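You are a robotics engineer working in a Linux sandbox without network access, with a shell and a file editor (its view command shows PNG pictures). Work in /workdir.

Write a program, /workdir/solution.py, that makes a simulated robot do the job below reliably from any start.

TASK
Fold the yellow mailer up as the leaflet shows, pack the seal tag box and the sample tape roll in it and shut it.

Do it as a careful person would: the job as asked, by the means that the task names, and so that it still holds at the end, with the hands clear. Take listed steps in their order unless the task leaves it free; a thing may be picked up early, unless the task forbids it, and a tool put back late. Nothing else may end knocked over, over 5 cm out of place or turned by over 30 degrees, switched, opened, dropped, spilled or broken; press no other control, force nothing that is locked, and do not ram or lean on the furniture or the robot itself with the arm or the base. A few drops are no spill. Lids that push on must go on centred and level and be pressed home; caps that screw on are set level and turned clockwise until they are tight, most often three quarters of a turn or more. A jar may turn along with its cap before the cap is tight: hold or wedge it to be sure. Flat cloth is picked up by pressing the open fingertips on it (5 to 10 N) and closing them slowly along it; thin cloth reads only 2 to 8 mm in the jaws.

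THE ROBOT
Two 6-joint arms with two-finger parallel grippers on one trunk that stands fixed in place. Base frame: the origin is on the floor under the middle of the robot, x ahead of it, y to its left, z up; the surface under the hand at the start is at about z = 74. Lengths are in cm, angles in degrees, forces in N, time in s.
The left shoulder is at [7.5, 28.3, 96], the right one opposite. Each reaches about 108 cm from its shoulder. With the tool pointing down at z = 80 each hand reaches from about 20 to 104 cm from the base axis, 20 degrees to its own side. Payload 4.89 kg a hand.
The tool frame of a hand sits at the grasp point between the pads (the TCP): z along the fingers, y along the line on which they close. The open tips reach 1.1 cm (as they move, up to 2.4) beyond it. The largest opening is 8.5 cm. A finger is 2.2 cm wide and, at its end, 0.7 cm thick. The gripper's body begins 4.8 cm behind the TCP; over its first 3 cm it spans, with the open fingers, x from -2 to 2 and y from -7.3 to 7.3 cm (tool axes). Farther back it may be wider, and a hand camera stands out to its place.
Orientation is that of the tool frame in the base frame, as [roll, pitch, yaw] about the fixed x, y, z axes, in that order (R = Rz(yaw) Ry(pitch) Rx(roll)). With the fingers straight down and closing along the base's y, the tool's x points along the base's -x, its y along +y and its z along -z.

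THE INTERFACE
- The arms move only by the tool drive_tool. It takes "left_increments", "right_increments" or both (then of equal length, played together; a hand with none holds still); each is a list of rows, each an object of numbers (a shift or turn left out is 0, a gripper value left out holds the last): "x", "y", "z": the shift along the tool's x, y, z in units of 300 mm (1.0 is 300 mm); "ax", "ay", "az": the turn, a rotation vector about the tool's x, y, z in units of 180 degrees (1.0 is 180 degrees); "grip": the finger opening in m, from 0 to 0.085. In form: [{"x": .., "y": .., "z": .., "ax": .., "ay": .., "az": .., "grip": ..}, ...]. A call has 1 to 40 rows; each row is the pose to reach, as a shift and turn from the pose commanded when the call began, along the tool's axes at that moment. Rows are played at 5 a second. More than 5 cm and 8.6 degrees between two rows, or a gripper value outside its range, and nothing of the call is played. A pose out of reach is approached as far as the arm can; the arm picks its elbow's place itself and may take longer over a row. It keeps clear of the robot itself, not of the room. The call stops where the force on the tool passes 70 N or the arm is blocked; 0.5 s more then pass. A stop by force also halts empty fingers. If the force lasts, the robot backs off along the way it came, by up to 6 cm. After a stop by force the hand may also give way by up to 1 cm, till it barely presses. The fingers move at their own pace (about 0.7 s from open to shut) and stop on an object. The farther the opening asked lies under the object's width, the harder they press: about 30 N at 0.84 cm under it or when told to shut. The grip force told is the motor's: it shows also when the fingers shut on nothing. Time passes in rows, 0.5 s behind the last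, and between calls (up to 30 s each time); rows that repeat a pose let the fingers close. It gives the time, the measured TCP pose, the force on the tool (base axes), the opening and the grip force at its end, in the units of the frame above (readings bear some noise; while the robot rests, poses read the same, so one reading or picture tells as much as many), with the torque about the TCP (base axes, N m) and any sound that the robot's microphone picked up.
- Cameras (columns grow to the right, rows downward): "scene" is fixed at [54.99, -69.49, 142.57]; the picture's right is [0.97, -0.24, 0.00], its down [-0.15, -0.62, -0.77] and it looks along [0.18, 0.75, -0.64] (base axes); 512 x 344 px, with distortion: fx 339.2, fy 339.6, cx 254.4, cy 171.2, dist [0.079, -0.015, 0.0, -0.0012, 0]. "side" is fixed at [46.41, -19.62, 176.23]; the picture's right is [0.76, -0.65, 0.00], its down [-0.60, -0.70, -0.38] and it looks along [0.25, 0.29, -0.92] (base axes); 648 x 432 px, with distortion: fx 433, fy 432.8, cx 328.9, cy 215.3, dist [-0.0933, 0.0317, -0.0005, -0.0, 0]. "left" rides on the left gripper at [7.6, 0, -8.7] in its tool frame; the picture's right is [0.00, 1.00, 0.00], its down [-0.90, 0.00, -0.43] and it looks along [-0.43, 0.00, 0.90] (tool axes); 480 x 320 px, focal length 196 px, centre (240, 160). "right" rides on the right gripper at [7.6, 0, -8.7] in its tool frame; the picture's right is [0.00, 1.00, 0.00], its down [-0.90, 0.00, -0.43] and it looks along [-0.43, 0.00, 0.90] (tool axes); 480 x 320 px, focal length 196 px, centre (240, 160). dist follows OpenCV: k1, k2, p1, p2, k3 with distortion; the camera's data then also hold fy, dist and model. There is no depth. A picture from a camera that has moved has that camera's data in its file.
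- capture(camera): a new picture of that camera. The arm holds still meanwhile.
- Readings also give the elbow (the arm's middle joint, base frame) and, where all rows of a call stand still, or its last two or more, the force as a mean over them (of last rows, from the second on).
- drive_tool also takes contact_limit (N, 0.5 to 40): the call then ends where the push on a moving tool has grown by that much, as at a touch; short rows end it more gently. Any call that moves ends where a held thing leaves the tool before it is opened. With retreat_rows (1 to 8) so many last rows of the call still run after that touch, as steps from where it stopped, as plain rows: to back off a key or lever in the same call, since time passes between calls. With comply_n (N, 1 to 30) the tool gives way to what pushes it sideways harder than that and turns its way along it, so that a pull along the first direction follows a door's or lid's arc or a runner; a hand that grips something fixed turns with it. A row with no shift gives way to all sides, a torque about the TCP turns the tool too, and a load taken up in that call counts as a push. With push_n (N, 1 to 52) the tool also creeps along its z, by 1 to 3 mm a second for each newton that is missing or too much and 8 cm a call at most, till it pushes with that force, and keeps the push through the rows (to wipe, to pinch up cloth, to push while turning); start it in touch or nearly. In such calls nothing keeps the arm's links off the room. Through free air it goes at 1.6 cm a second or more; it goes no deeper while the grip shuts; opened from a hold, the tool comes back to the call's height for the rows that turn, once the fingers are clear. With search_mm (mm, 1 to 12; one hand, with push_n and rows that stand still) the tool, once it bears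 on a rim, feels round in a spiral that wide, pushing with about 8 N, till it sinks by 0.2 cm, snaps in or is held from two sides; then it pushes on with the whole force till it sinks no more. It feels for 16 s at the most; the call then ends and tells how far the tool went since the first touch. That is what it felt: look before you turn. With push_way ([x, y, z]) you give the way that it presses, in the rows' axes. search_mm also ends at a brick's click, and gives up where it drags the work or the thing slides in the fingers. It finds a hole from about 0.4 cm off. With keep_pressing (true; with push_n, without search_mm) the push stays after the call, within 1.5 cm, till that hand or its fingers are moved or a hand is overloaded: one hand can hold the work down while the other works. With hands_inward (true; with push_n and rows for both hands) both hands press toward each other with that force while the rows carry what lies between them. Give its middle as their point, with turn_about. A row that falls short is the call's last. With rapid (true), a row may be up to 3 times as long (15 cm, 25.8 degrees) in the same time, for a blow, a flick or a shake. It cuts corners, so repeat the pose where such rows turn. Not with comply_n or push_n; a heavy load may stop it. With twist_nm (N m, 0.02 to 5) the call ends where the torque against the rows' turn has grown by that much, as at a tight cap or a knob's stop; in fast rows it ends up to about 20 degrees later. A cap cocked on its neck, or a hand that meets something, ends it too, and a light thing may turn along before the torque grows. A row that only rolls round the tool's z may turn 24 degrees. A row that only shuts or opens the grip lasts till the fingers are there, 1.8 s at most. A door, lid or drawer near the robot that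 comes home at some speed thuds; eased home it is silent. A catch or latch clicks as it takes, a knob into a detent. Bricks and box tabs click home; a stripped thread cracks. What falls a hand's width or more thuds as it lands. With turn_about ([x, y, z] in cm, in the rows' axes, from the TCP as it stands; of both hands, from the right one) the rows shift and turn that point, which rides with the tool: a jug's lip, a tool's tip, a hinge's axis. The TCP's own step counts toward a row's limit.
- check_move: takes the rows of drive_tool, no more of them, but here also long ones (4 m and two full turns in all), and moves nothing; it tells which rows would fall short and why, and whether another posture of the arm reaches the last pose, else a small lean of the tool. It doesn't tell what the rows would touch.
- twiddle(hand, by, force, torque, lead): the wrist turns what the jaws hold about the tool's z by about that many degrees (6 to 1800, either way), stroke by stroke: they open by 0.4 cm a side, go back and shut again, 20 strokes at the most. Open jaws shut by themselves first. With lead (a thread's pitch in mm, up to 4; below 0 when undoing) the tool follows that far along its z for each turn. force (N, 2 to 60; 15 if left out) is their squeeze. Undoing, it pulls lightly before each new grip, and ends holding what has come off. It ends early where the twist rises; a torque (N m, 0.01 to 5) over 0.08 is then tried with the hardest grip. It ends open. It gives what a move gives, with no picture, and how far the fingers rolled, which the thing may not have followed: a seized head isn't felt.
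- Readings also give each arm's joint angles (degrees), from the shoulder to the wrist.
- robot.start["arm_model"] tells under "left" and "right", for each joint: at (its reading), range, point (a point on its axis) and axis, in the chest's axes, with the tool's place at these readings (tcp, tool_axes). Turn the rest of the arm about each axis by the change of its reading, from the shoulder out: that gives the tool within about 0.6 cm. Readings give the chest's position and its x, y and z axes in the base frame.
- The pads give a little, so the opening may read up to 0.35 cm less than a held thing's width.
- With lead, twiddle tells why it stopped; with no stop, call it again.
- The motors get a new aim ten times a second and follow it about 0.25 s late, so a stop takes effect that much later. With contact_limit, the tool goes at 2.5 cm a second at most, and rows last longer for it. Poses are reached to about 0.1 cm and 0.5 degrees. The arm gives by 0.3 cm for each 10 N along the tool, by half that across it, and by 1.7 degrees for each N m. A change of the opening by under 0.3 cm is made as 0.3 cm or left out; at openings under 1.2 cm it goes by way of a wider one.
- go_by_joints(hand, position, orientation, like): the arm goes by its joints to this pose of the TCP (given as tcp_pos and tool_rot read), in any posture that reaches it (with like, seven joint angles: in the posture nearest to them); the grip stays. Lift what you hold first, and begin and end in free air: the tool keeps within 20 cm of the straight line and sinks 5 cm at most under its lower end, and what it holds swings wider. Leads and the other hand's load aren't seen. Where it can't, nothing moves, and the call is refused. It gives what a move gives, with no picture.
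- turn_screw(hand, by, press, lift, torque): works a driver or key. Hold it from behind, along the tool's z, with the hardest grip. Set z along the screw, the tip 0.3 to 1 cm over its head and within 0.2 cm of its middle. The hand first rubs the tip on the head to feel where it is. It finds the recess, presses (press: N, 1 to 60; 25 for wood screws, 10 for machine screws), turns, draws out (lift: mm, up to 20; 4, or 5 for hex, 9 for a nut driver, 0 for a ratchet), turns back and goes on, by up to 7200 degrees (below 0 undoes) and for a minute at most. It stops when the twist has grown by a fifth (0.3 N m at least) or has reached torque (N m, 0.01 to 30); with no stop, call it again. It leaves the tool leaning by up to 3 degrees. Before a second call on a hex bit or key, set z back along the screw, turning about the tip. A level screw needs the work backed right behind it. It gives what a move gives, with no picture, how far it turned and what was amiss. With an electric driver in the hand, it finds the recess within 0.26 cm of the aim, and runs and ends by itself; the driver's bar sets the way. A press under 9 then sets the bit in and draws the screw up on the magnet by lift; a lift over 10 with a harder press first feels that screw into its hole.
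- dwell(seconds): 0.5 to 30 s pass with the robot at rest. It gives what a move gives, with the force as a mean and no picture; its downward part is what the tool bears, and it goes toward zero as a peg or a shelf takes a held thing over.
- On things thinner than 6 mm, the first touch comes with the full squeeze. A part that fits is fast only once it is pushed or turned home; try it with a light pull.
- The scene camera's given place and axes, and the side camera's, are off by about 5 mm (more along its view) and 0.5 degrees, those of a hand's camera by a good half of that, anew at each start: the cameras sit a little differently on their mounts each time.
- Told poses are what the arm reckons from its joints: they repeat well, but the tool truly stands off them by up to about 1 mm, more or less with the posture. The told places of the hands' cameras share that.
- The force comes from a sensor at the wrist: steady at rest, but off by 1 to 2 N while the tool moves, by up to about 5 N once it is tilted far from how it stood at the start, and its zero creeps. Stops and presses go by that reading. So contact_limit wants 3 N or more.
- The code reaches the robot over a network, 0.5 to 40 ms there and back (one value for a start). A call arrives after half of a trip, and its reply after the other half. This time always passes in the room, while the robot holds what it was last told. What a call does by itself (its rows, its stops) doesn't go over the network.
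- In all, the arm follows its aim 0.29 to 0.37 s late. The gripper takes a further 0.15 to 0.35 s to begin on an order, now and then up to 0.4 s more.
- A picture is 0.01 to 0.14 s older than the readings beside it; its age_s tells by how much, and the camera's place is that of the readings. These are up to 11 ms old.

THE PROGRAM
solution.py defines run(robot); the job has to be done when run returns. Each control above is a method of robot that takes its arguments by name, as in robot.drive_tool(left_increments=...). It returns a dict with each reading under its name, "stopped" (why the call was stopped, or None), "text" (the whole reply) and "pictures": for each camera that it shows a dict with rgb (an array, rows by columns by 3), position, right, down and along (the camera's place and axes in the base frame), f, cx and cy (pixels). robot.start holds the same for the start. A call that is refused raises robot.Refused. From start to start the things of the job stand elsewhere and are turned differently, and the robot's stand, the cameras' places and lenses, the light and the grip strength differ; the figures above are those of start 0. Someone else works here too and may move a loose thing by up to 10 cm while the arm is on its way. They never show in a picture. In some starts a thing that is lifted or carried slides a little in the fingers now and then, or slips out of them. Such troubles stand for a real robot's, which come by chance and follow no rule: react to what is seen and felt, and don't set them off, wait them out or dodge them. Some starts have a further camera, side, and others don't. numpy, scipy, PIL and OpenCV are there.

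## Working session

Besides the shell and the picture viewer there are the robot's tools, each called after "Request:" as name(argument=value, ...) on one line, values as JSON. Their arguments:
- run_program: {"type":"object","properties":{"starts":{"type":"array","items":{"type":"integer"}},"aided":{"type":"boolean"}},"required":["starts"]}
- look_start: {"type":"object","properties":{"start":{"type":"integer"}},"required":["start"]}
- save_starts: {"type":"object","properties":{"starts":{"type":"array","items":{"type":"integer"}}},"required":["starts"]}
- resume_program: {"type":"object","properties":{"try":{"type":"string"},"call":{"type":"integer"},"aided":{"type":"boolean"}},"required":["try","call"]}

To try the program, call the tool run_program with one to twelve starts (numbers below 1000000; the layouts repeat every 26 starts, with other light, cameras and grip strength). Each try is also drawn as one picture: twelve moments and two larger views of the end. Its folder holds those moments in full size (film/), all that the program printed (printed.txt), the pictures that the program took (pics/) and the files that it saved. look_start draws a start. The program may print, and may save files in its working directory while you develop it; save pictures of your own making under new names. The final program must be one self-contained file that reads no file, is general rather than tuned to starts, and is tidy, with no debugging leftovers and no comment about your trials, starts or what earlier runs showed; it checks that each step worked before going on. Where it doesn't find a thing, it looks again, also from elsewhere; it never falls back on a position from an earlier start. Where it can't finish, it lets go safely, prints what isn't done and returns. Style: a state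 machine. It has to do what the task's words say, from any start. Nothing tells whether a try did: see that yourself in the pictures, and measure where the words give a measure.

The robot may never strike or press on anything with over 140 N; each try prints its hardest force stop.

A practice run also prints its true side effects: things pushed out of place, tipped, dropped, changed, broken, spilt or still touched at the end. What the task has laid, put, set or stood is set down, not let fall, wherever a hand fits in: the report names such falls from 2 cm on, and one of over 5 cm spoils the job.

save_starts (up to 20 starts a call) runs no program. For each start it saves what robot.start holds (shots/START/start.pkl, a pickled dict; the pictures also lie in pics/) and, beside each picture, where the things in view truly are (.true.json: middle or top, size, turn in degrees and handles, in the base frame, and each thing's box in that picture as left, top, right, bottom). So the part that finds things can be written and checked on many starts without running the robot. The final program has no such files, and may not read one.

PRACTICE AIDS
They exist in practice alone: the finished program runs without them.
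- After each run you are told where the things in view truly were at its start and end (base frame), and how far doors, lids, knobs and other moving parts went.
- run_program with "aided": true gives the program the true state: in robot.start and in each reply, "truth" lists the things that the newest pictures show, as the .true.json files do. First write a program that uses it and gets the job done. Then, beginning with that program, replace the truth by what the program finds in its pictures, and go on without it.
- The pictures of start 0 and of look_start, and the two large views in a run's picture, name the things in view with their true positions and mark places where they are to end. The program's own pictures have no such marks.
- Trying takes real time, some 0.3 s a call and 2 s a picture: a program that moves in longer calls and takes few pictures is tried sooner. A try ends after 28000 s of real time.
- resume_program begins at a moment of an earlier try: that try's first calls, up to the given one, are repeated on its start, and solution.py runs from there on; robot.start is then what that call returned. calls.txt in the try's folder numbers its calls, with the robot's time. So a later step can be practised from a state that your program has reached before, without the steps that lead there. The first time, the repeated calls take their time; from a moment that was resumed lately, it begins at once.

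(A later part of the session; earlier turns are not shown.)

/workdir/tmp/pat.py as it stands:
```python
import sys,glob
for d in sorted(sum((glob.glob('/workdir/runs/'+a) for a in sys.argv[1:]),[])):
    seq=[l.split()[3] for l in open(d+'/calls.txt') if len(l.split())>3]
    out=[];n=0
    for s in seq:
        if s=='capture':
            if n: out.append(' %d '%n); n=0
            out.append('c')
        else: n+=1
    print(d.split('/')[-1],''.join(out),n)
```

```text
truly, parts that move: yellow mailer right lid wing turns from 90 (shut) to 0 (open) degrees: 0 at the start, 0 to 159.8 on the way, 89 at the end; yellow mailer tuck flap turns from 90 (shut) to 0 (open) degrees: -0 at the start, -0 to 114.3 on the way, 88.1 at the end; yellow mailer right back ear turns from 90 (shut) to 0 (open) degrees: 0 at the start, -62.4 to 149.6 on the way, 89.5 at the end; yellow mailer lid turns from 90 (shut) to 0 (open) degrees: -0 at the start, -8.1 to 91.5 on the way, 91.4 at the end; yellow mailer right front ear turns from 90 (shut) to 0 (open) degrees: -0 at the start, -0 to 150.3 on the way, 89.4 at the end; yellow mailer front wall turns from 90 (shut) to 0 (open) degrees: 0 at the start, 0 to 99.4 on the way, 89.2 at the end; yellow mailer back wall turns from 90 (shut) to 0 (open) degrees: -0 at the start, -0 to 157.9 on the way, 91.2 at the end; yellow mailer right wall top turns from 90 (shut) to 0 (open) degrees: -0 at the start, -0 to 97.7 on the way, 92.5 at the end
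The mailer is folded, packed and shut.

start 311: the program ran to its end; ended at 692 s after 279 calls; force stops 0; side effects: none; picture: runs/056_start311/film.png
truly, at the start (base frame, cm): yellow mailer middle [65.3, 2.2, 74.1], turned -107.0 degrees; seal tag box middle [65.7, 29.8, 74.8], turned 55.0 degrees; yellow mailer inside top [65.7, 2.1, 74.3], turned -107.0 degrees; sample tape roll middle [78.1, -29.2, 74.9], turned -141.0 degrees; yellow mailer left front ear middle [60.9, 15.3, 74.1], turned to -0.0 degrees (shut 90.0, open 0.0); yellow mailer left inner wall middle [70.9, 20.4, 74.1], turned to -0.0 degrees (shut 90.0, open 0.0); yellow mailer left wall top middle [70.0, 17.3, 74.1], turned to -0.0 degrees (shut 90.0, open 0.0); yellow mailer left outer wall middle [69.0, 14.1, 74.1], turned to -0.0 degrees (shut 90.0, open 0.0); yellow mailer front wall middle [57.5, 4.6, 74.1], turned to 0.0 degrees (shut 90.0, open 0.0); yellow mailer left back ear middle [76.3, 10.6, 74.1], turned to 0.0 degrees (shut 90.0, open 0.0); yellow mailer back wall middle [73.2, -0.2, 74.1], turned to -0.0 degrees (shut 90.0, open 0.0)
truly, at the end (base frame, cm): yellow mailer middle [61.6, 0.8, 74.1], turned -89.0 degrees; seal tag box middle [61.8, 5.8, 75.1], turned -3.0 degrees; yellow mailer inside top [62.0, 0.8, 74.3], turned -89.0 degrees; sample tape roll middle [62.1, -1.0, 75.2], turned -140.0 degrees; yellow mailer right wall top middle [61.8, -8.2, 80.2], turned to 92.1 degrees (shut 90.0, open 0.0); yellow mailer left wall top middle [61.4, 9.8, 80.2], turned to 92.1 degrees (shut 90.0, open 0.0); yellow mailer right back ear middle [64.6, -8.1, 77.0], turned to 89.5 degrees (shut 90.0, open 0.0); yellow mailer right outer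 wall middle [61.8, -8.5, 77.2], turned to 89.6 degrees (shut 90.0, open 0.0); yellow mailer left outer wall middle [61.4, 10.2, 77.2], turned to 89.6 degrees (shut 90.0, open 0.0); yellow mailer left back ear middle [64.2, 9.9, 77.0], turned to 89.5 degrees (shut 90.0, open 0.0); yellow mailer right lid wing middle [61.9, -7.4, 77.8], turned to 89.1 degrees (shut 90.0, open 0.0); yellow mailer left lid wing middle [61.5, 9.0, 77.8], turned to 90.1 degrees (shut 90.0, open 0.0); yellow mailer right inner wall middle [61.8, -7.8, 77.3], turned to 87.2 degrees (shut 90.0, open 0.0); yellow mailer left inner wall middle [61.4, 9.5, 77.3], turned to 87.3 degrees (shut 90.0, open 0.0); yellow mailer right front ear middle [58.8, -8.2, 77.1], turned to 89.4 degrees (shut 90.0, open 0.0); yellow mailer left front ear middle [58.4, 9.8, 77.1], turned to 89.4 degrees (shut 90.0, open 0.0)
truly, parts that move: yellow mailer left front ear turns from 90 (shut) to 0 (open) degrees: -0 at the start, -0 to 156.3 on the way, 89.4 at the end; yellow mailer left inner wall turns from 90 (shut) to 0 (open) degrees: -0 at the start, -0 to 109.1 on the way, 87.3 at the end; yellow mailer left wall top turns from 90 (shut) to 0 (open) degrees: -0 at the start, -0.2 to 98.1 on the way, 92.1 at the end; yellow mailer left outer wall turns from 90 (shut) to 0 (open) degrees: -0 at the start, -0 to 90.4 on the way, 89.6 at the end; yellow mailer front wall turns from 90 (shut) to 0 (open) degrees: 0 at the start, 0 to 100.2 on the way, 89.2 at the end; yellow mailer left back ear turns from 90 (shut) to 0 (open) degrees: 0 at the start, -59.2 to 146.5 on the way, 89.5 at the end; yellow mailer back wall turns from 90 (shut) to 0 (open) degrees: -0 at the start, -0 to 156.9 on the way, 91.2 at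 the end; yellow mailer right back ear turns from 90 (shut) to 0 (open) degrees: 0 at the start, -59.2 to 152.2 on the way, 89.5 at the end
The mailer is folded, packed and shut.
```

```bash
cd /workdir; python3 tmp/pat.py '056_*'; cat runs/056_*/printed.txt | sort | uniq -c; python3 - <<'P'
import cv2,glob,numpy as np
ims=[]
for d in sorted(glob.glob('/workdir/runs/056_*')):
    f=sorted(glob.glob(d+'/pics/*_right.png'))[-1]
    im=cv2.imread(f)[20:250,110:420].copy(); cv2.putText(im,d[-3:],(4,18),0,.6,(255,255,255),2); ims.append(im)
cv2.imwrite('/workdir/tmp/a.png',np.vstack([np.hstack(ims[k:k+4]) for k in (0,4,8)]))
P
```

```text
056_start300  1 cc 1 c 8 cc 5 cc 5 cc 5 cc 5 cc 5 cc 1 cc 1 cc 1 cc 14 c 6 c 8 cc 12 cc 12 c 4 cc 12 c 4 cc 19 c 4 cc 16 c 4 cc 2 c 8 cc 6 cc 2 c 8 cc 10 cc 10 cc 12 cc 12 cc 9 cc 0
056_start301  1 cc 1 c 8 c 8 cc 5 cc 5 cc 5 cc 1 cc 1 cc 1 cc 14 c 6 c 8 cc 12 cc 12 c 4 cc 12 c 4 cc 20 c 4 cc 15 c 4 cc 2 c 8 cc 6 cc 2 c 8 cc 10 cc 10 cc 12 cc 12 cc 9 cc 8 c 14 cc 0
056_start302  1 cc 1 c 8 cc 5 cc 5 cc 1 cc 1 cc 1 cc 14 c 6 c 8 cc 12 cc 12 c 4 cc 12 c 4 cc 19 c 4 cc 15 c 4 cc 2 c 8 cc 6 cc 2 c 8 cc 10 cc 10 cc 12 cc 12 cc 9 cc 0
056_start303  1 cc 1 c 8 cc 5 cc 1 cc 1 cc 1 cc 14 c 6 c 8 cc 12 cc 12 c 4 cc 12 c 4 cc 19 c 4 cc 15 c 4 cc 2 c 8 cc 6 cc 2 c 8 cc 10 cc 10 cc 12 cc 12 cc 8 c 14 cc 8 c 13 cc 9 cc 0
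056_start304  1 cc 5 cc 5 cc 1 cc 1 cc 1 cc 14 c 6 c 8 cc 12 cc 12 c 4 cc 12 c 4 cc 19 c 4 cc 15 c 4 cc 2 c 8 cc 6 cc 2 c 8 cc 10 cc 10 cc 12 cc 12 cc 9 cc 0
056_start305  1 cc 1 c 6 c 8 cc 1 c 8 cc 5 cc 5 cc 1 cc 1 cc 1 cc 14 c 6 c 8 cc 12 cc 12 c 4 cc 12 c 4 cc 19 c 4 cc 15 c 4 cc 2 c 8 cc 6 cc 2 c 8 cc 10 cc 10 cc 12 cc 12 cc 9 cc 0
056_start306  1 cc 1 c 8 cc 5 cc 5 cc 1 cc 1 cc 1 cc 14 c 6 c 8 cc 12 cc 12 c 4 cc 12 c 4 cc 19 c 4 cc 15 c 4 cc 2 c 6 cc 2 c 8 cc 6 cc 2 c 7 cc 5 cc 2 c 8 cc 10 cc 10 cc 12 cc 12 cc 9 cc 0
056_start307  1 cc 1 c 8 cc 5 cc 5 cc 1 cc 1 cc 1 cc 14 c 6 c 8 cc 12 cc 12 c 4 cc 12 c 4 cc 19 c 4 cc 15 c 4 cc 2 c 8 cc 6 cc 2 c 8 cc 10 cc 10 cc 12 cc 12 cc 9 cc 0
056_start308  1 cc 1 c 8 cc 6 cc 5 cc 1 cc 1 cc 1 cc 14 c 6 c 8 cc 12 cc 12 c 4 cc 12 c 4 cc 19 c 4 cc 15 c 4 cc 2 c 8 cc 6 cc 2 c 8 cc 10 cc 10 cc 12 cc 12 cc 9 cc 0
056_start309  1 cc 1 c 8 cc 5 cc 5 cc 1 cc 1 cc 1 cc 14 c 6 c 8 cc 12 cc 12 c 4 cc 12 c 4 cc 19 c 4 cc 15 c 4 cc 2 c 8 cc 6 cc 2 c 8 cc 10 cc 10 cc 12 cc 12 cc 9 cc 0
056_start310  1 cc 5 cc 5 cc 5 cc 1 cc 1 cc 1 cc 14 c 6 c 8 cc 12 cc 12 c 4 cc 12 c 4 cc 19 c 4 cc 15 c 4 cc 2 c 8 cc 6 cc 2 c 8 cc 10 cc 10 cc 12 cc 12 cc 9 cc 0
056_start311  1 cc 1 c 8 cc 5 cc 1 c 8 cc 5 cc 1 cc 1 cc 1 cc 14 c 6 c 8 cc 12 cc 12 c 4 cc 12 c 4 cc 19 c 4 cc 15 c 4 cc 2 c 8 cc 6 cc 2 c 8 cc 10 cc 10 cc 12 cc 12 cc 9 cc 0
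     12 The mailer is folded, packed and shut.
```

View /workdir/tmp/a.png

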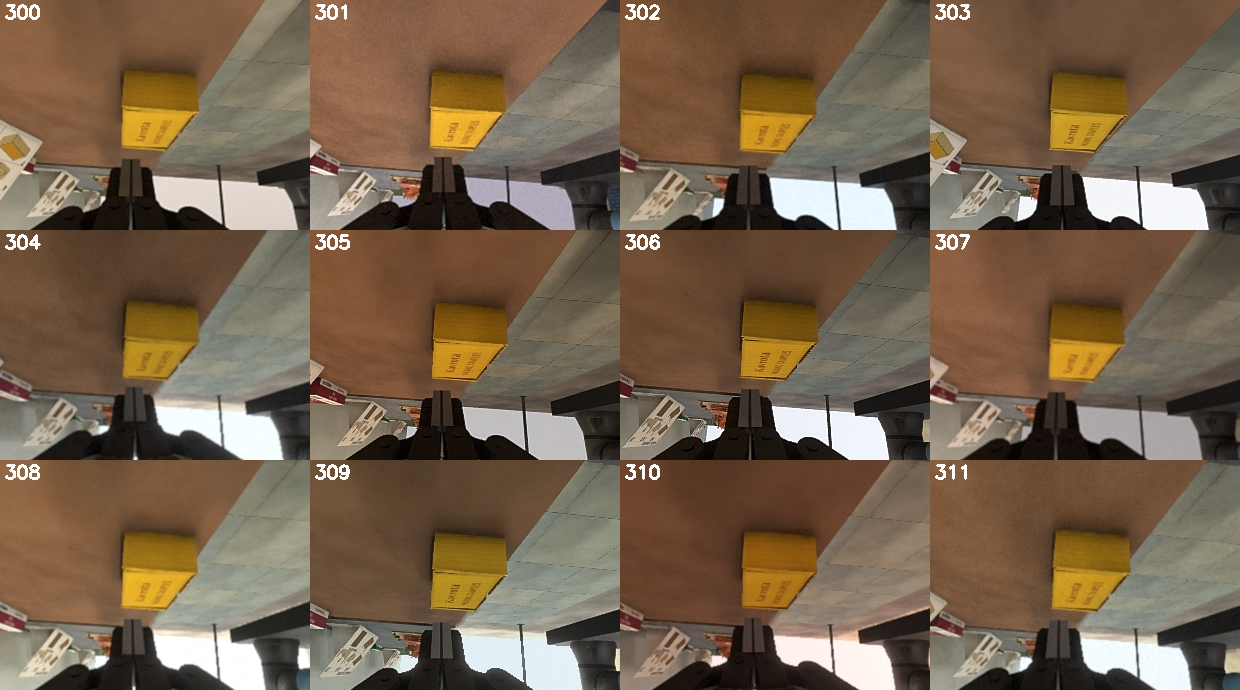

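```bash
cd /workdir && python3 - <<'P'
import cv2,glob,numpy as np
rows=[]
for s,n in (301,9),(303,12):
    fs=sorted(glob.glob('/workdir/runs/056_start%d/pics/*t.png'%s))[-n:]
    ims=[]
    for f in fs:
        im=cv2.imread(f)[0:260,90:390].copy(); cv2.putText(im,'%d '%s+f.split('/')[-1][:-4],(4,18),0,.6,(255,255,255),2); ims.append(im)
    ims+=[np.zeros_like(ims[0])]*(-len(ims)%5)
    rows+=[np.hstack(ims[k:k+5]) for k in range(0,len(ims),5)]
cv2.imwrite('/workdir/tmp/a.png',np.vstack(rows))
P
```

```text
(no output)
```

View /workdir/tmp/a.png

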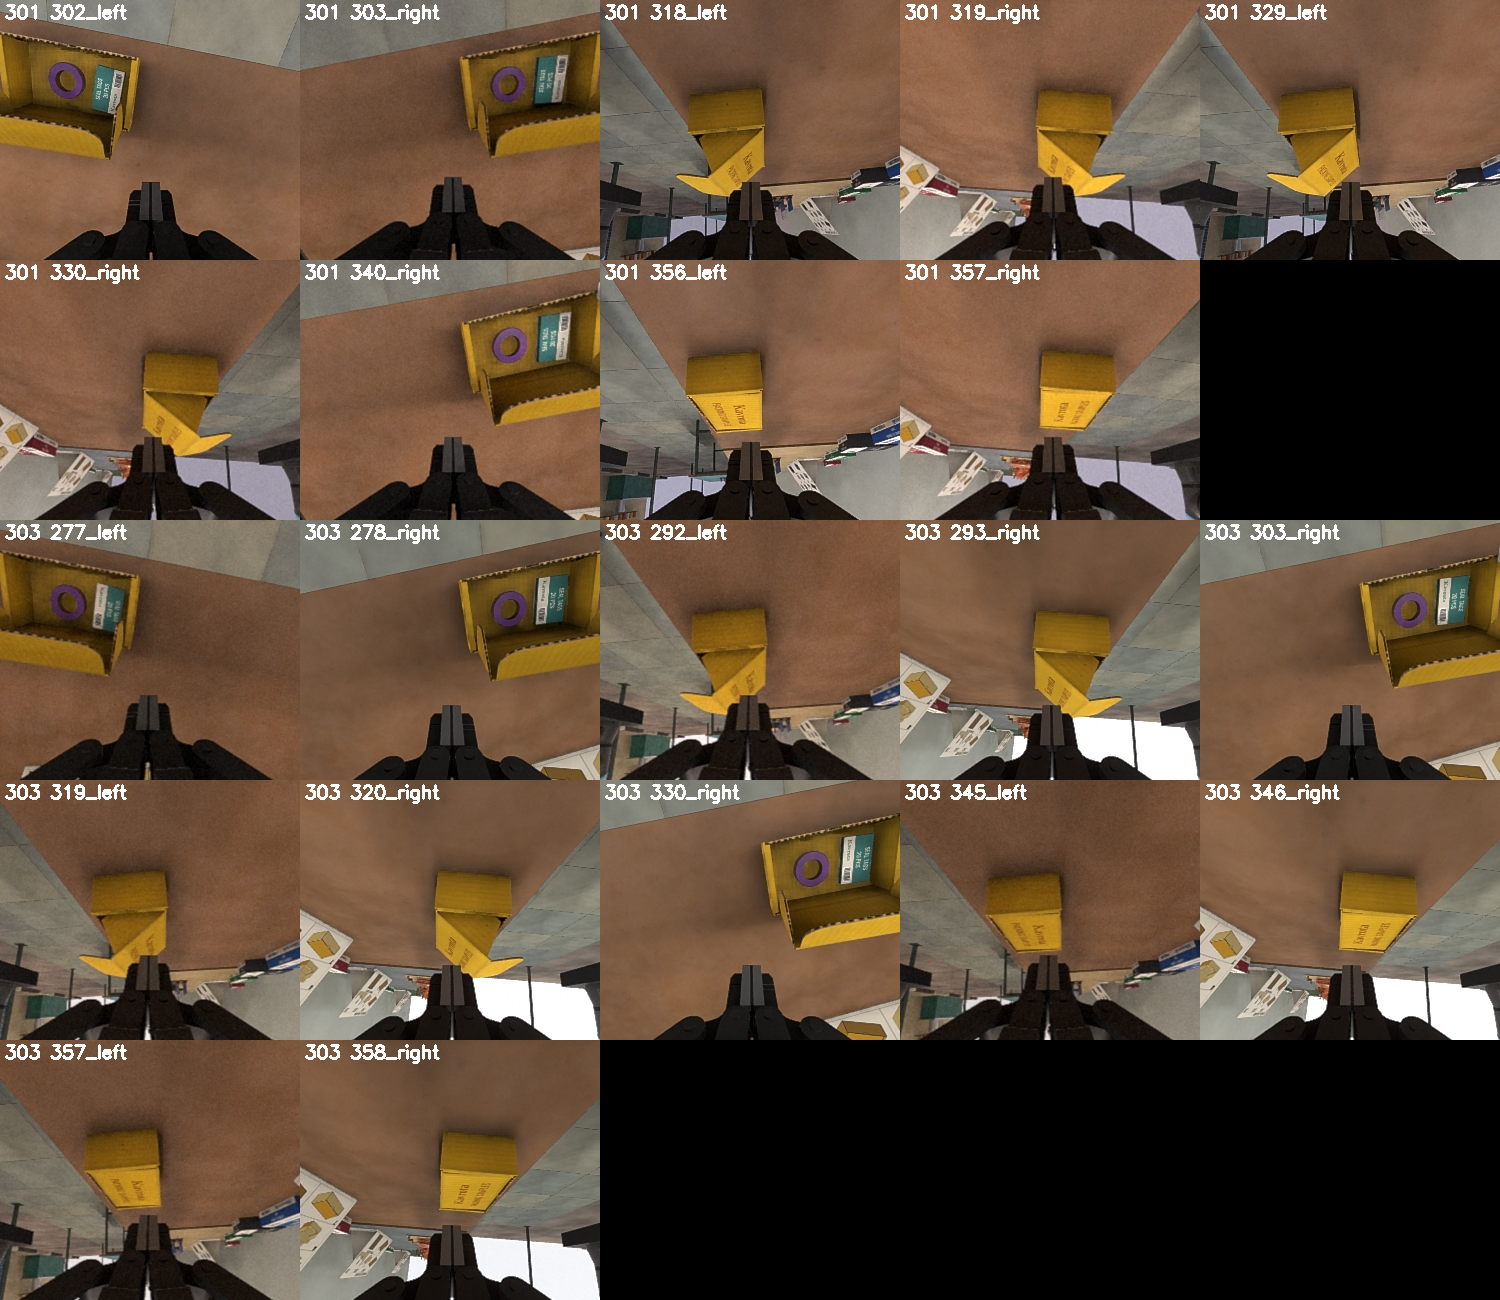

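```bash
cd /workdir; ls; cat final.sh build.sh; wc -l src/*.py solution.py; cmp solution.py tmp/final_056.py && echo same
```

```text
__pycache__
build.sh
dry.py
exp.py
final.sh
kin.py
kin_hull.py
lg
lgs
lib0.py
mkres.py
mont.py
pics
runs
shots
solution.py
src
start0
tmp
vis0.py
#!/bin/bash
cd /workdir; python3 - <<'P'
import glob,re
DEV=('self.dbg(','self.show(','self.cmp','self.record(','self.score =','job = Dev','job.enter')
parts=['\n'.join(l for l in open(f).read().rstrip('\n').split('\n') if not l.strip().startswith(DEV)) for f in sorted(glob.glob('src/[a-z]_*.py'))]
s='\n\n\n'.join(parts)+'\n'
s=s.replace("""        views = [View(hand, self.arms.picture(hand), self.mount[hand], self.arms.aim) for hand in poses]
        return views
""","""        return [View(hand, self.arms.picture(hand), self.mount[hand], self.arms.aim) for hand in poses]
""")
open('solution.py','w').write(s)
P
python3 -m py_compile solution.py; wc solution.py; date
#!/bin/bash
cd /workdir; for f in src/[a-z]_*.py src/dev.py exp.py; do cat $f; echo; echo; done > solution.py; python3 -m py_compile solution.py; date
   237 src/a_base.py
    78 src/b_model.py
   317 src/c_vision.py
   514 src/d_job.py
    77 src/dev.py
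   383 src/e_states.py
  1484 solution.py
  3090 total
same
```

```bash
cd /workdir; cat src/e_states.py
```

```text
# ---------------------------------------------------------------------------------------- the job

class Job(Skills):
    """The state machine. Each state is a method that does one step and names the next state. Most steps
    lead to 'inspect', which measures what they did and goes on, or back, by that."""

    def __init__(self, robot):
        super().__init__(robot)
        self.tag_box, self.roll = self.items = things_to_pack()
        self.packed = self.seated = False
        self.nudges_left = 2
        self.doubts = []
        self.end = self.item = None

    @property
    def open_ends(self):
        """The ends whose flaps are not yet rolled in, in the order of work."""
        return [end for end in (1, -1) if self.bent(*flap_of(end)) < 75]

    def survey(self):
        """Finds the flat blank, the things to pack and the table's edge."""
        views = []
        for x, y in LOOKOUTS:
            views += self.overview(x, y)
            self.box, self.folds, match = search_mailer(views, {})
            self.edge = table_edge(views)
            for item in self.items:
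                item.frame = item.find(views)
            self.cmp('survey %.2f' % match, items=True)
            if match > 0.85 and self.edge and all(item.frame for item in self.items):
                break
        else:
            raise Trouble("the mailer, a thing to pack or the table's edge cannot be found")
        if self.in_the_way():
            return 'park'
        return 'turn' if self.off_station(WALL_INSET, 0.6, 2) else 'calibrate'

    def lane(self):
        """The least and the greatest y that the blank will sweep over."""
        ys = np.concatenate(mailer_faces(self.box, {}, 300 * UP))[:, 1]
        return min(ys.min(), -SWEEP - 2), max(ys.max(), SWEEP + 2)

    def in_the_way(self):
        """The things to pack that lie in that lane."""
        low, high = self.lane()
        return [item for item in self.items if low - item.radius - 1.5 < item.frame.y < high + item.radius + 1.5]

    def off_station(self, inset, reach, degrees):
        """Whether the mailer is farther from that station, or more turned, than this."""
        goal = self.station(inset)
        u, v, _ = goal.local(self.box.origin)
        return abs(u) > 4 * reach or abs(v) > reach or abs(wrap(self.box.yaw - goal.yaw)) > degrees

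    def park(self):
        """Sets aside what the blank would sweep over."""
        low, high = self.lane()
        for item in self.in_the_way():
            y = high + item.radius + 5 if item.hand == 'left' else low - item.radius - 5
            spot = Frame(np.clip(item.frame.x, self.edge.x + 12, 76), y, SQUARE)
            if self.pick(item):
                if self.carry(item, [(item.frame, 1.0), (spot, 1.0)]):
                    self.set_down(item, spot, 0.0)
                self.release(item, 2.8, 10)
        return 'survey'

    def turn(self):
        """Turns the flat blank a stage toward square, or, once it is nearly so, slides it to the table's edge."""
        goals = [self.station(WALL_INSET)]
        swing = wrap(goals[0].yaw - self.box.yaw)
        if abs(swing) > 12:
            swing = np.clip(1.2 * swing, -70, 70)
            goals = [Frame(*(vec(FAR_LIMIT - SWEEP, 0, 0) - turn(UP, yaw) @ PIVOT)[:2], yaw)
                     for yaw in steps(self.box.yaw, self.box.yaw + swing, 6)]
        self.slide(goals, PIVOT, turn(UP, SQUARE - self.box.yaw - swing / 2) @ vec(12, 0, 0))
        return 'survey'

    def calibrate(self):
        """Learns from the flat blank how the cameras sit on the hands."""
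        views = self.overview()
        for spin, u, v, z, side in (90, 13, 4, 20, 0), (-60, 22, 4, 24, 10):
            views += self.look({HAND[end]: self.box.tip((u * end, v, z), attitude(spin * end, side * end))
                                for end in ENDS})
        box, mount = calibrate(views, self.box)
        for view in views:
            view.mount = mount[view.hand]
        edge = table_edge(views)
        if edge is None or min(fit_mailer([view], box, {}, reaches=())[2] for view in views) < 0.85:
            return 'survey'
        self.box, self.mount, self.edge = box, mount, edge
        self.cmp('calibrated edge %.2f %.2f' % (self.edge.x, self.edge.yaw))
        return 'survey' if self.off_station(WALL_INSET, 1.0, 3) else 'crease'

    def measure(self, poses=None):
        """Looks at the mailer: where it is and how its creases stand. With both hands free, it also
        searches for a mailer that is not where it was."""
        free = self.loose_creases()
        views = self.look(poses or {HAND[end]: self.watch_pose(end, self.bent('lid') > 75) for end in ENDS})
        box, folds, match = read_mailer(views, self.box, self.folds, free, self.doubts)
        for x, y in () if poses else LOOKOUTS:
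            if match < 0.85:
                wide = self.overview(x, y)
                guess = search_mailer(wide, self.folds)[0] or self.box
                fit = read_mailer(wide, guess, self.folds, free, [[name] for name in free] + self.doubts)
                if fit[2] > match:
                    views, (box, folds, match) = wide, fit
        if match < 0.75:
            raise Setback('the mailer cannot be made out')
        self.cmp_doubts = self.doubts
        self.box, self.folds, self.doubts = box, folds, []
        self.cmp('seen %.2f %s' % (match, ' '.join('%s=%d' % (SH(n), folds.get(n, 0)) for n in dict.fromkeys(free + [d[0] for d in self.cmp_doubts]))))
        return views

    def loose_creases(self):
        """The creases that nothing holds at this stage."""
        return ['back', 'front'] if len(self.open_ends) == 2 else ['lid', 'tuck']

    def bent(self, *names):
        """The least angle of these creases."""
        return min(self.folds.get(name, 0.0) for name in names)

    def inspect(self):
        """Names the first step of the leaflet that is still to do."""
        views = self.measure()
        if len(self.open_ends) == 2:
            if self.bent('back') < 10:
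                return 'survey'
            if self.bent('back', 'front') < 32:
                return 'place' if self.off_station(WALL_INSET, 1.0, 3.5) else 'walls'
            if self.off_station(WALL_INSET, 6, 12):
                return 'place'
            if self.bent('back') < 66:
                return 'overfold'
        for self.end in self.open_ends[::-1]:
            if self.bent(*ears_of(self.end)) < 55:
                return 'ears'
        if self.open_ends:
            self.end = self.open_ends[0]
            return 'roll_end'
        if self.bent('lid') > 82:
            return 'done' if self.seated else 'seat_ends'
        if self.bent('lid') > 25:
            return 'press_home' if self.bent('lid') > 66 else 'lid_again'
        if self.off_station(PACK_INSET, 1.5, 5):
            return 'square'
        if not self.packed:
            return self.packing_step(views)
        for self.end in (1, -1):
            if self.bent(HAND[self.end] + ' wing') < 55:
                return 'wing'
        return 'tuck' if self.bent('tuck') < 40 else 'lid'

    def within(self, place, length, width):
        """Whether this place is so near the mailer's middle in u and in v."""
        u, v, _ = self.box.local(place)
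        return abs(u) < length and abs(v) < width

    def packing_step(self, views):
        """Names what is next to do for the first thing that does not yet lie in its place."""
        for self.item in self.items:
            item = self.item
            glimpses = [place for _, place in item.sightings(views) if self.within(place, 28, 14)]
            inside = [Frame(*place[:2], SQUARE) for place in glimpses if self.within(place, OUTER, BACK)]
            item.frame = (item.find(views, 'not yellow') or inside[0]) if inside else item.find(views)
            for x, y in LOOKOUTS:
                item.frame = item.frame or item.find(self.overview(x, y))
            if item.frame is None and glimpses:
                item.frame = Frame(*glimpses[0][:2], SQUARE)
                return 'free_item'
            if item.frame is None:
                raise Trouble(f'the {item.name} cannot be found')
            self.dbg('%s %.2f %s %.0f %s' % (item.name, item.score, self.box.local(item.frame.origin)[:2], item.frame.yaw - self.box.yaw, np.round(self.span(item), 2)), ())
            if not self.within(item.frame.origin, OUTER, BACK):
                return 'free_item' if self.within(item.frame.origin, 17, 11) else 'pack'
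            if self.nudges_left and self.span(item)[0] > 0.7 - PACK_LIMIT:
                return 'make_room'
            self.nudges_left = 0
        self.packed = True
        self.end = 1
        return 'wing'

    def place(self):
        """Slides the half-folded mailer back to the table's edge by its end flaps."""
        self.slide([self.station(WALL_INSET)], np.zeros(3), vec(13, 0, 0))
        return 'inspect'

    def crease(self):
        """Gives the back wall its first bend."""
        self.doubts = [['back']]
        self.crease_back_wall()
        return 'walls'

    def walls(self):
        """Raises the back wall, and then the front wall, about half way."""
        self.hold_base()
        self.measure({'right': self.watch_pose(1)})
        if self.bent('back') < 16:
            self.let_go('left')
            return 'crease'
        if self.bent('back') < 32:
            self.doubts = [['back']]
            self.lift_lid()
            self.measure({'right': self.watch_pose(1)})
        if self.bent('back') >= 32 > self.bent('front') and not self.off_station(WALL_INSET, 1.3, 4):
            self.doubts = [['front']]
            self.lift_front()
        self.let_go('left')
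        return 'inspect'

    def overfold(self):
        """Sets the back wall upright; that levers its ears backward."""
        self.doubts = [['back']]
        self.overfold_back_wall()
        self.folds.update({ear: -38 for end in ENDS for ear in ears_of(end)[:1]})
        return 'inspect'

    def ears(self):
        """Folds in the two ears of one end."""
        self.doubts = [[ear] for ear in ears_of(self.end)]
        self.hold_for(self.end, 88)
        self.fold_ears(self.end)
        self.measure({HAND[self.end]: self.watch_pose(self.end, from_side=True)})
        self.unhold_for(self.end)
        return 'inspect'

    def hold_for(self, end, upright):
        """Steadies the mailer with the other hand: by its end wall, or by the front wall till there is one."""
        if -end in self.open_ends:
            self.take_front(-end, upright)
        else:
            self.take_end(-end)

    def unhold_for(self, end):
        if -end in self.open_ends:
            self.leave_front(-end, 50 if end in self.open_ends else 90)
        else:
            self.leave_end(-end)

    def roll_end(self):
        """Rolls one end's flap over its ears and latches it in the floor."""
        end = self.end
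        self.doubts = [flap_of(end)]
        self.hold_for(end, 91.5)
        self.drag(HAND[-end], self.station(FLAP_INSET))
        if -end in self.open_ends:
            self.right_back_wall(end)
        if self.bent(*flap_of(end)) > 30:
            self.catch_flap(end)
        else:
            self.lift_flap(end)
            self.roll_flap(end)
        self.folds.update({'back': 89, **dict.fromkeys(flap_of(end), self.latch_flap(end))})
        self.measure({HAND[end]: self.watch_pose(end)})
        if end not in self.open_ends:
            self.folds.update({'back': 89, 'front': 90, **dict.fromkeys(ears_of(end) + flap_of(end), 90)})
        elif self.bent(*flap_of(end)) < 8:
            self.folds.update(dict.fromkeys(ears_of(end), 50))
        if not self.open_ends:
            self.drag(HAND[-end], self.station(PACK_INSET))
        self.unhold_for(end)
        return 'inspect'

    def square(self):
        """Brings the open box back to where it is packed."""
        self.step_aside('right')
        self.take_end(1)
        self.drag('right', self.station(PACK_INSET))
        self.leave_end(1)
        return 'inspect'

    def pack(self):
        """Puts one thing in the box."""
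        self.step_aside(self.item.hand)
        if self.pick(self.item):
            self.stow(self.item, 2.0 if self.item is self.roll else -2.0)
        self.dbg('packed', ('side', self.item.hand))
        return 'inspect'

    def free_item(self):
        """Frees a thing that lies too close to the box to be gripped, or not flat."""
        self.step_aside(self.item.hand)
        self.pull_clear(self.item)
        return 'inspect'

    def make_room(self):
        """Moves the tag box aside for the roll."""
        self.nudges_left -= 1
        self.step_aside('left')
        self.nudge(self.tag_box)
        self.dbg('packed', ('side', 'left'))
        return 'inspect'

    def wing(self):
        """Folds in one wing of the lid."""
        self.doubts = [[HAND[self.end] + ' wing']]
        self.take_end(-self.end)
        self.fold_wing(self.end)
        self.leave_end(-self.end)
        return 'inspect'

    def tuck(self):
        """Creases the lid's tuck."""
        self.doubts = [['tuck']]
        self.take_end(-1)
        self.crease_tuck()
        self.leave_end(-1)
        return 'inspect'

    def lid(self):
        """Shuts the lid with its tuck inside."""
        self.doubts = [['lid'], ['tuck']]
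        self.step_aside('right')
        self.squeeze_tuck()
        self.swing_lid_down()
        return 'press_home'

    def lid_again(self):
        """Opens a lid whose tuck has missed the front wall, and shuts it anew."""
        self.hold_corner()
        self.open_lid()
        self.doubts = [['lid']]
        self.measure({'right': self.watch_pose(1)})
        self.doubts = [['lid'], ['tuck']]
        if self.bent('lid') > 28:
            self.let_go('left')
            return 'inspect'
        self.squeeze_tuck()
        self.let_go('left')
        self.step_aside('right')
        self.swing_lid_down()
        return 'press_home'

    def press_home(self):
        """Presses the shut lid flush."""
        self.doubts = [['lid'], ['tuck']]
        self.press_top(1, 0, -3.4, height=6.05, most=14)
        self.folds['lid'] = 90
        return 'inspect'

    def seat_ends(self):
        """Presses both end walls home, since holding the mailer by them can ease them up."""
        self.doubts = [['lid'], ['tuck']]
        for end in ENDS:
            self.press_top(end, end * OUTER, 0, height=5.4, most=26)
        self.seated = True
        return 'inspect'

    def recover(self):
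        """Gets the hands clear after a setback."""
        self.back_off()
        self.doubts = [[name] for name in self.loose_creases()] + self.doubts
        return 'inspect' if self.bent('back') > 10 else 'survey'

    def give_up(self, reason):
        """Says what is left to do and lets go."""
        to_do = ['folding'] * bool(self.open_ends) + ['packing'] * (not self.packed) + ['shutting']
        print(f'Not done: {", ".join(to_do)} the mailer, as {reason}.')
        try:
            self.back_off()
        except (Setback, self.arms.robot.Refused) as halt:
            print(f'The hands stay where they are: {halt}')


VISITS = {'survey': 24, 'park': 6, 'turn': 12, 'inspect': 60, 'ears': 5, 'roll_end': 5,
          'pack': 12, 'free_item': 6, 'wing': 5, 'recover': 8}      # how often a state may be entered; others thrice


def run(robot):
    job, visits, state = Job(robot), Counter(), 'survey'
    job = Dev(robot); state = job.first_state()
    while state != 'done':
        visits[state] += 1
        job.enter(state)
        try:
            if visits[state] > VISITS.get(state, 3):
                raise Trouble(f'the step "{state}" did not work')
            state = getattr(job, state)()
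        except (Setback, robot.Refused) as reason:
            print(f'{state}: {reason}')
            state = 'recover'
        except Trouble as reason:
            job.give_up(reason)
            return
    print('The mailer is folded, packed and shut.')
```

```bash
cd /workdir; cat src/a_base.py src/b_model.py
```

```text
"""Folds the yellow mailer, packs the seal tag box and the sample tape roll in it and shuts it.

The blank is slid to the table's edge, where a finger gets under its panels. One hand then holds it while the
other folds, in the leaflet's order: walls, ears, end flaps, wings, tuck and lid. Card springs back, so every
crease is overfolded. After each step the hands' cameras fit a hinged model of the mailer to its outline, and
the state machine (class Job) goes on, or back, by what they measure.

Lengths are in cm, angles in degrees and forces in N. In the mailer's frame u runs toward its right end,
v from the front wall toward the lid and z up from the table. An `end` is -1 for left and 1 for right.
"""
import re
from collections import Counter
from itertools import product

import cv2
import numpy as np
from scipy.spatial.transform import Rotation

HANDS = ('left', 'right')
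ENDS = (-1, 1)
HAND = dict(zip(ENDS, HANDS))
TABLE_Z = 74.0
CARD = 0.3
UP = np.array([0.0, 0.0, 1.0])


class Trouble(Exception):
    """A step did not work and cannot be put right."""


class Setback(Exception):
    """A step was cut short: the hands back off, and the work goes on from what they then see."""


def vec(*values):
    return np.array(values, float)


def unit(v):
    v = np.asarray(v, float)
    return v / np.linalg.norm(v)


def sin(degrees):
    return np.sin(np.radians(degrees))


def cos(degrees):
    return np.cos(np.radians(degrees))


def wrap(degrees):
    return (degrees + 180) % 360 - 180


def turn(axis, degrees):
    """The matrix of a turn about this axis."""
    return cv2.Rodrigues(np.radians(degrees) * unit(axis))[0]


def steps(first, last, size):
    """Even steps from first to last, none longer than size."""
    return np.linspace(first, last, int(np.ceil(abs(last - first) / size)) + 1)


def interpolate(x, *rows):
    """The values at x in rows of (x, values...)."""
    rows = np.array(rows, float)
    return [np.interp(x, rows[:, 0], column) for column in rows.T[1:]]


def attitude(spin=0.0, side=0.0, back=0.0):
    """Tool axes in the mailer's frame: fingers down and camera to the front, spun about the
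    vertical, then leant so that the wrist lies toward +u (side) and toward +v (back)."""
    down = np.array([[0.0, -1.0, 0.0], [-1.0, 0.0, 0.0], [0.0, 0.0, -1.0]])
    return turn((1, 0, 0), -back) @ turn((0, 1, 0), side) @ turn(UP, spin) @ down


def tip_reach(opening):
    """How far the fingertips stand beyond the TCP at this opening."""
    return np.sqrt(32.5 - (opening / 2 - 0.47) ** 2) - 3.27


def tip_extent(axes, direction, opening=0.0):
    """How far the corners of the fingertips stand out from their middle in this direction."""
    along = np.abs(axes.T @ direction)
    return 1.05 * along[0] + (opening / 2 + 0.62) * along[1]


def to_numbers(pose):
    """A pose as place, lean, spin and opening: between two of these the wrist never winds up."""
    position, axes, opening = pose
    hinge = np.cross(-UP, axes[:, 2])
    lean = hinge * np.arctan2(np.linalg.norm(hinge), -axes[2, 2]) / max(np.linalg.norm(hinge), 1e-9)
    upright = Rotation.from_rotvec(-lean).as_matrix() @ axes
    return np.r_[position, np.degrees(lean), np.degrees(np.arctan2(-upright[1, 0], -upright[0, 0])), opening]


def to_pose(numbers):
    lean = Rotation.from_rotvec(np.radians(numbers[3:6])).as_matrix()
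    return numbers[:3], lean @ turn(UP, numbers[6]) @ np.diag([-1.0, 1.0, -1.0]), numbers[7]


def without_lean(axes):
    """These tool axes stood upright, with their spin kept."""
    numbers = to_numbers((np.zeros(3), axes, 0))
    numbers[3:6] = 0
    return to_pose(numbers)[1]


class Frame:
    """A place and heading on the table."""

    def __init__(self, x, y, yaw):
        self.x, self.y, self.yaw = float(x), float(y), float(yaw)
        self.origin = vec(x, y, TABLE_Z)
        self.axes = turn(UP, yaw)

    def world(self, point):
        return self.origin + np.asarray(point, float) @ self.axes.T

    def local(self, point):
        return (np.asarray(point, float) - self.origin) @ self.axes

    def tip(self, point, axes, opening=0.0):
        """The hand's pose that puts the middle between its fingertips at this point."""
        axes = self.axes @ axes
        return self.world(point) - axes[:, 2] * tip_reach(opening), axes, opening

    def against(self, point, normal, axes, opening=0.0):
        """The hand's pose whose fingertips just touch the plane through this point."""
        normal = unit(normal)
        return self.tip(np.asarray(point, float) + normal * tip_extent(axes, normal, opening), axes, opening)

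    def under(self, edge, normal, axes, overlap):
        """The shut hand's pose that bears a panel's edge, or its face once the fingers point at it."""
        wrist = -axes[:, 2]
        return self.against(edge - overlap * wrist + max(0, overlap * wrist @ normal) * normal, normal, axes)


class Arms:
    """Drives both hands through absolute poses: (position, axes, opening)."""

    def __init__(self, robot):
        self.robot = robot
        self.reply = robot.start
        self.clicks = 0
        self.aim = {hand: self.measured(hand) + (self.opening(hand),) for hand in HANDS}

    def measured(self, hand):
        axes = Rotation.from_euler('xyz', self.reply[hand + '_tool_rot'], degrees=True).as_matrix()
        return np.array(self.reply[hand + '_tcp_pos'], float), axes

    def opening(self, hand):
        return float(np.clip(self.reply[hand + '_opening'], 0, 8.5))

    def force(self, hand):
        return np.array(self.reply[hand + '_ft_force'], float)

    def shifted(self, hand, shift=(0, 0, 0), opening=None):
        """The hand's commanded pose, shifted or with another opening."""
        position, axes, width = self.aim[hand]
        return position + shift, axes, width if opening is None else opening

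    def rows(self, hand, poses):
        """These poses as rows for drive_tool."""
        start, start_axes, _ = self.aim[hand]
        rows = []
        for position, axes, opening in poses:
            shift = start_axes.T @ (position - start) / 30
            spin = Rotation.from_matrix(start_axes.T @ axes).as_rotvec() / np.pi
            values = [*shift, *spin, np.clip(opening, 0, 8.5) / 100]
            rows.append(dict(zip(('x', 'y', 'z', 'ax', 'ay', 'az', 'grip'), map(float, values))))
        return rows

    def plan(self, paths, step, swing):
        """Cuts the hands' paths into rows that are played together."""
        rows = {hand: [] for hand in paths}
        at = {hand: to_numbers(self.aim[hand]) for hand in paths}
        for k in range(max(map(len, paths.values()))):
            goal = {hand: to_numbers(path[min(k, len(path) - 1)]) for hand, path in paths.items()}
            gaps = [goal[hand] - at[hand] for hand in paths]
            count = int(np.ceil(max(max(np.linalg.norm(gap[:3]) / step,
                                        (np.linalg.norm(gap[3:6]) + abs(gap[6])) / swing, 0.5) for gap in gaps)))
            for hand, gap in zip(paths, gaps):
                rows[hand] += [to_pose(at[hand] + gap * t) for t in np.arange(1, count + 1) / count]
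            at = goal
        return rows

    def drive(self, plan, **options):
        self.reply = self.robot.drive_tool(
            **{hand + '_increments': self.rows(hand, poses) for hand, poses in plan.items()}, **options)
        self.clicks += 'click' in self.reply['text']

    def move(self, paths, step=4.0, swing=8.0, hold=0, limit=None, carrying=False):
        """Runs each hand through its pose or list of poses. Tells whether it came to the end, and not to
        a touch (with a limit) or to the loss of its load (when carrying)."""
        paths = {hand: path if isinstance(path, list) else [path] for hand, path in paths.items()}
        plan = {hand: rows + rows[-1:] * hold for hand, rows in self.plan(paths, step, swing).items()}
        while any(plan.values()):
            part = {hand: rows[:40] for hand, rows in plan.items()}
            self.drive(part, **({'contact_limit': limit} if limit else {}))
            stop = self.reply['stopped']
            for hand, rows in part.items():
                self.aim[hand] = rows[-1]
                astray = np.linalg.norm(self.measured(hand)[0] - rows[-1][0])
                if astray > 3:
                    stop = stop or f'the {hand} hand fell short of its pose'
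                if self.reply['stopped'] or (astray > 0.6 and np.linalg.norm(self.force(hand)) < 7):
                    self.dbg(hand, astray)
                    self.settle(hand)
            if not stop:
                plan = {hand: rows[40:] for hand, rows in plan.items()}
            elif 'left the tool' in stop and not carrying:
                row = int(re.search(r'\d+', stop).group())
                return self.move({hand: rows[row:] or rows[-1:] for hand, rows in plan.items()}, step, swing, 0, limit)
            elif 'left the tool' in stop or (limit and 'changed by' in stop):
                return False
            else:
                raise Setback(stop)
        return True

    def bear_down(self, hand, newtons):
        """Presses straight down with this force, and keeps it up till the hand is next moved."""
        way = [float(part) for part in self.aim[hand][1].T @ -UP]
        self.drive({hand: [self.aim[hand]] * 5}, push_n=newtons, push_way=way, keep_pressing=True)
        self.settle(hand)

    def settle(self, hand):
        """Takes the measured pose for the commanded one, as the robot does where a hand is stopped."""
        self.aim[hand] = self.measured(hand) + self.aim[hand][2:]

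    def wait(self, seconds):
        self.reply = self.robot.dwell(seconds=seconds)

    def picture(self, camera):
        return self.robot.capture(camera=camera)['pictures'][camera]
# ---------------------------------------------------------------------------------------- the mailer

FRONT, BACK, LID, TUCK = -5.16, 5.16, 11.26, 21.23                  # v of the creases across the blank
EAR, OUTER, TOP, INNER, WING = 8.98, 9.32, 15.43, 16.11, 8.19       # u of the creases along it
HINGE_Z = CARD / 2
SQUARE = -90.0                          # the heading with the front wall toward the robot
PIVOT, SWEEP = vec(0, 3.6, 0), 23.7     # middle and radius of the least circle round the blank
FAR_LIMIT = 96.0                        # x of the far side of the work area


def mirrored(half):
    return half + [(-u, v) for u, v in reversed(half)]


def blank_panels():
    """Each panel of the flat blank: parent, outward direction, distance of its crease, outline."""
    panels = {
        'base': (None, None, None, mirrored([(OUTER, FRONT), (OUTER, BACK)])),
        'front': ('base', (0, -1), BACK,
                  mirrored([(0.5, -10.4), (1, -11.33), (EAR, -11.33), (EAR, FRONT)])),
        'back': ('base', (0, 1), BACK, mirrored([(EAR, BACK), (EAR, LID)])),
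        'lid': ('back', (0, 1), LID, mirrored([(WING, LID), (WING, TUCK)])),
        'tuck': ('lid', (0, 1), TUCK, mirrored([(7.76, TUCK), (7.76, 24.6), (7.1, 26.1), (5.5, 26.75)]))}
    for end, name in HAND.items():
        def placed(points, side=1):
            return [(end * u, side * v) for u, v in points]

        def strip(*half):
            return placed(list(half) + [(u, -v) for u, v in reversed(half)])
        ear = [(EAR, 5.45), (13.7, 5.45), (13.7, 9.55), (11.2, 11.05), (EAR, 11.15)]
        wing = [(WING, 11.5), (9.3, 11.7), (10.9, 12.7), (12.3, 14.2), (13.4, 15.8), (13.4, 18.6), (WING, 20.7)]
        panels.update({
            name + ' front ear': ('front', (end, 0), EAR, placed(ear, -1)),
            name + ' back ear': ('back', (end, 0), EAR, placed(ear)),
            name + ' wing': ('lid', (end, 0), WING, placed(wing)),
            name + ' outer': ('base', (end, 0), OUTER, strip((OUTER, 5.33), (TOP, 5.33))),
            name + ' top': (name + ' outer', (end, 0), TOP, strip((TOP, 4.98), (INNER, 4.98))),
            name + ' inner': (name + ' top', (end, 0), INNER, strip((INNER, 4.98), (22.08, 4.62)))})
    return panels


PANELS = blank_panels()


def ears_of(end):
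    return [f'{HAND[end]} {wall} ear' for wall in ('back', 'front')]


def flap_of(end):
    return [f'{HAND[end]} {part}' for part in ('outer', 'top', 'inner')]


def placement(name, folds):
    """The turn and shift that take a panel from the flat blank to where these folds put it."""
    parent, outward, distance, _ = PANELS[name]
    if parent is None:
        return np.eye(3), np.zeros(3)
    outward = vec(*outward, 0)
    hinge = outward * distance + HINGE_Z * UP
    bend = turn(np.cross(outward, UP), folds.get(name, 0.0))
    axes, shift = placement(parent, folds)
    return axes @ bend, axes @ (hinge - bend @ hinge) + shift


def on_panel(name, u, v, folds):
    """A point of the blank on a panel's outer face, and that face's normal, in the mailer's frame."""
    axes, shift = placement(name, folds)
    return axes @ vec(u, v, 0) + shift, -axes[:, 2]


def on_lid(lid, reach):
    """The point on the middle line of the lid, bent so far, at this distance from its crease."""
    return on_panel('lid', 0, LID + reach, {'back': 89, 'lid': lid})[0]


def on_tuck(lid, tuck, reach):
    """The like on the tuck."""
    return on_panel('tuck', 0, TUCK + reach, {'back': 89, 'lid': lid, 'tuck': tuck})[0]
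```

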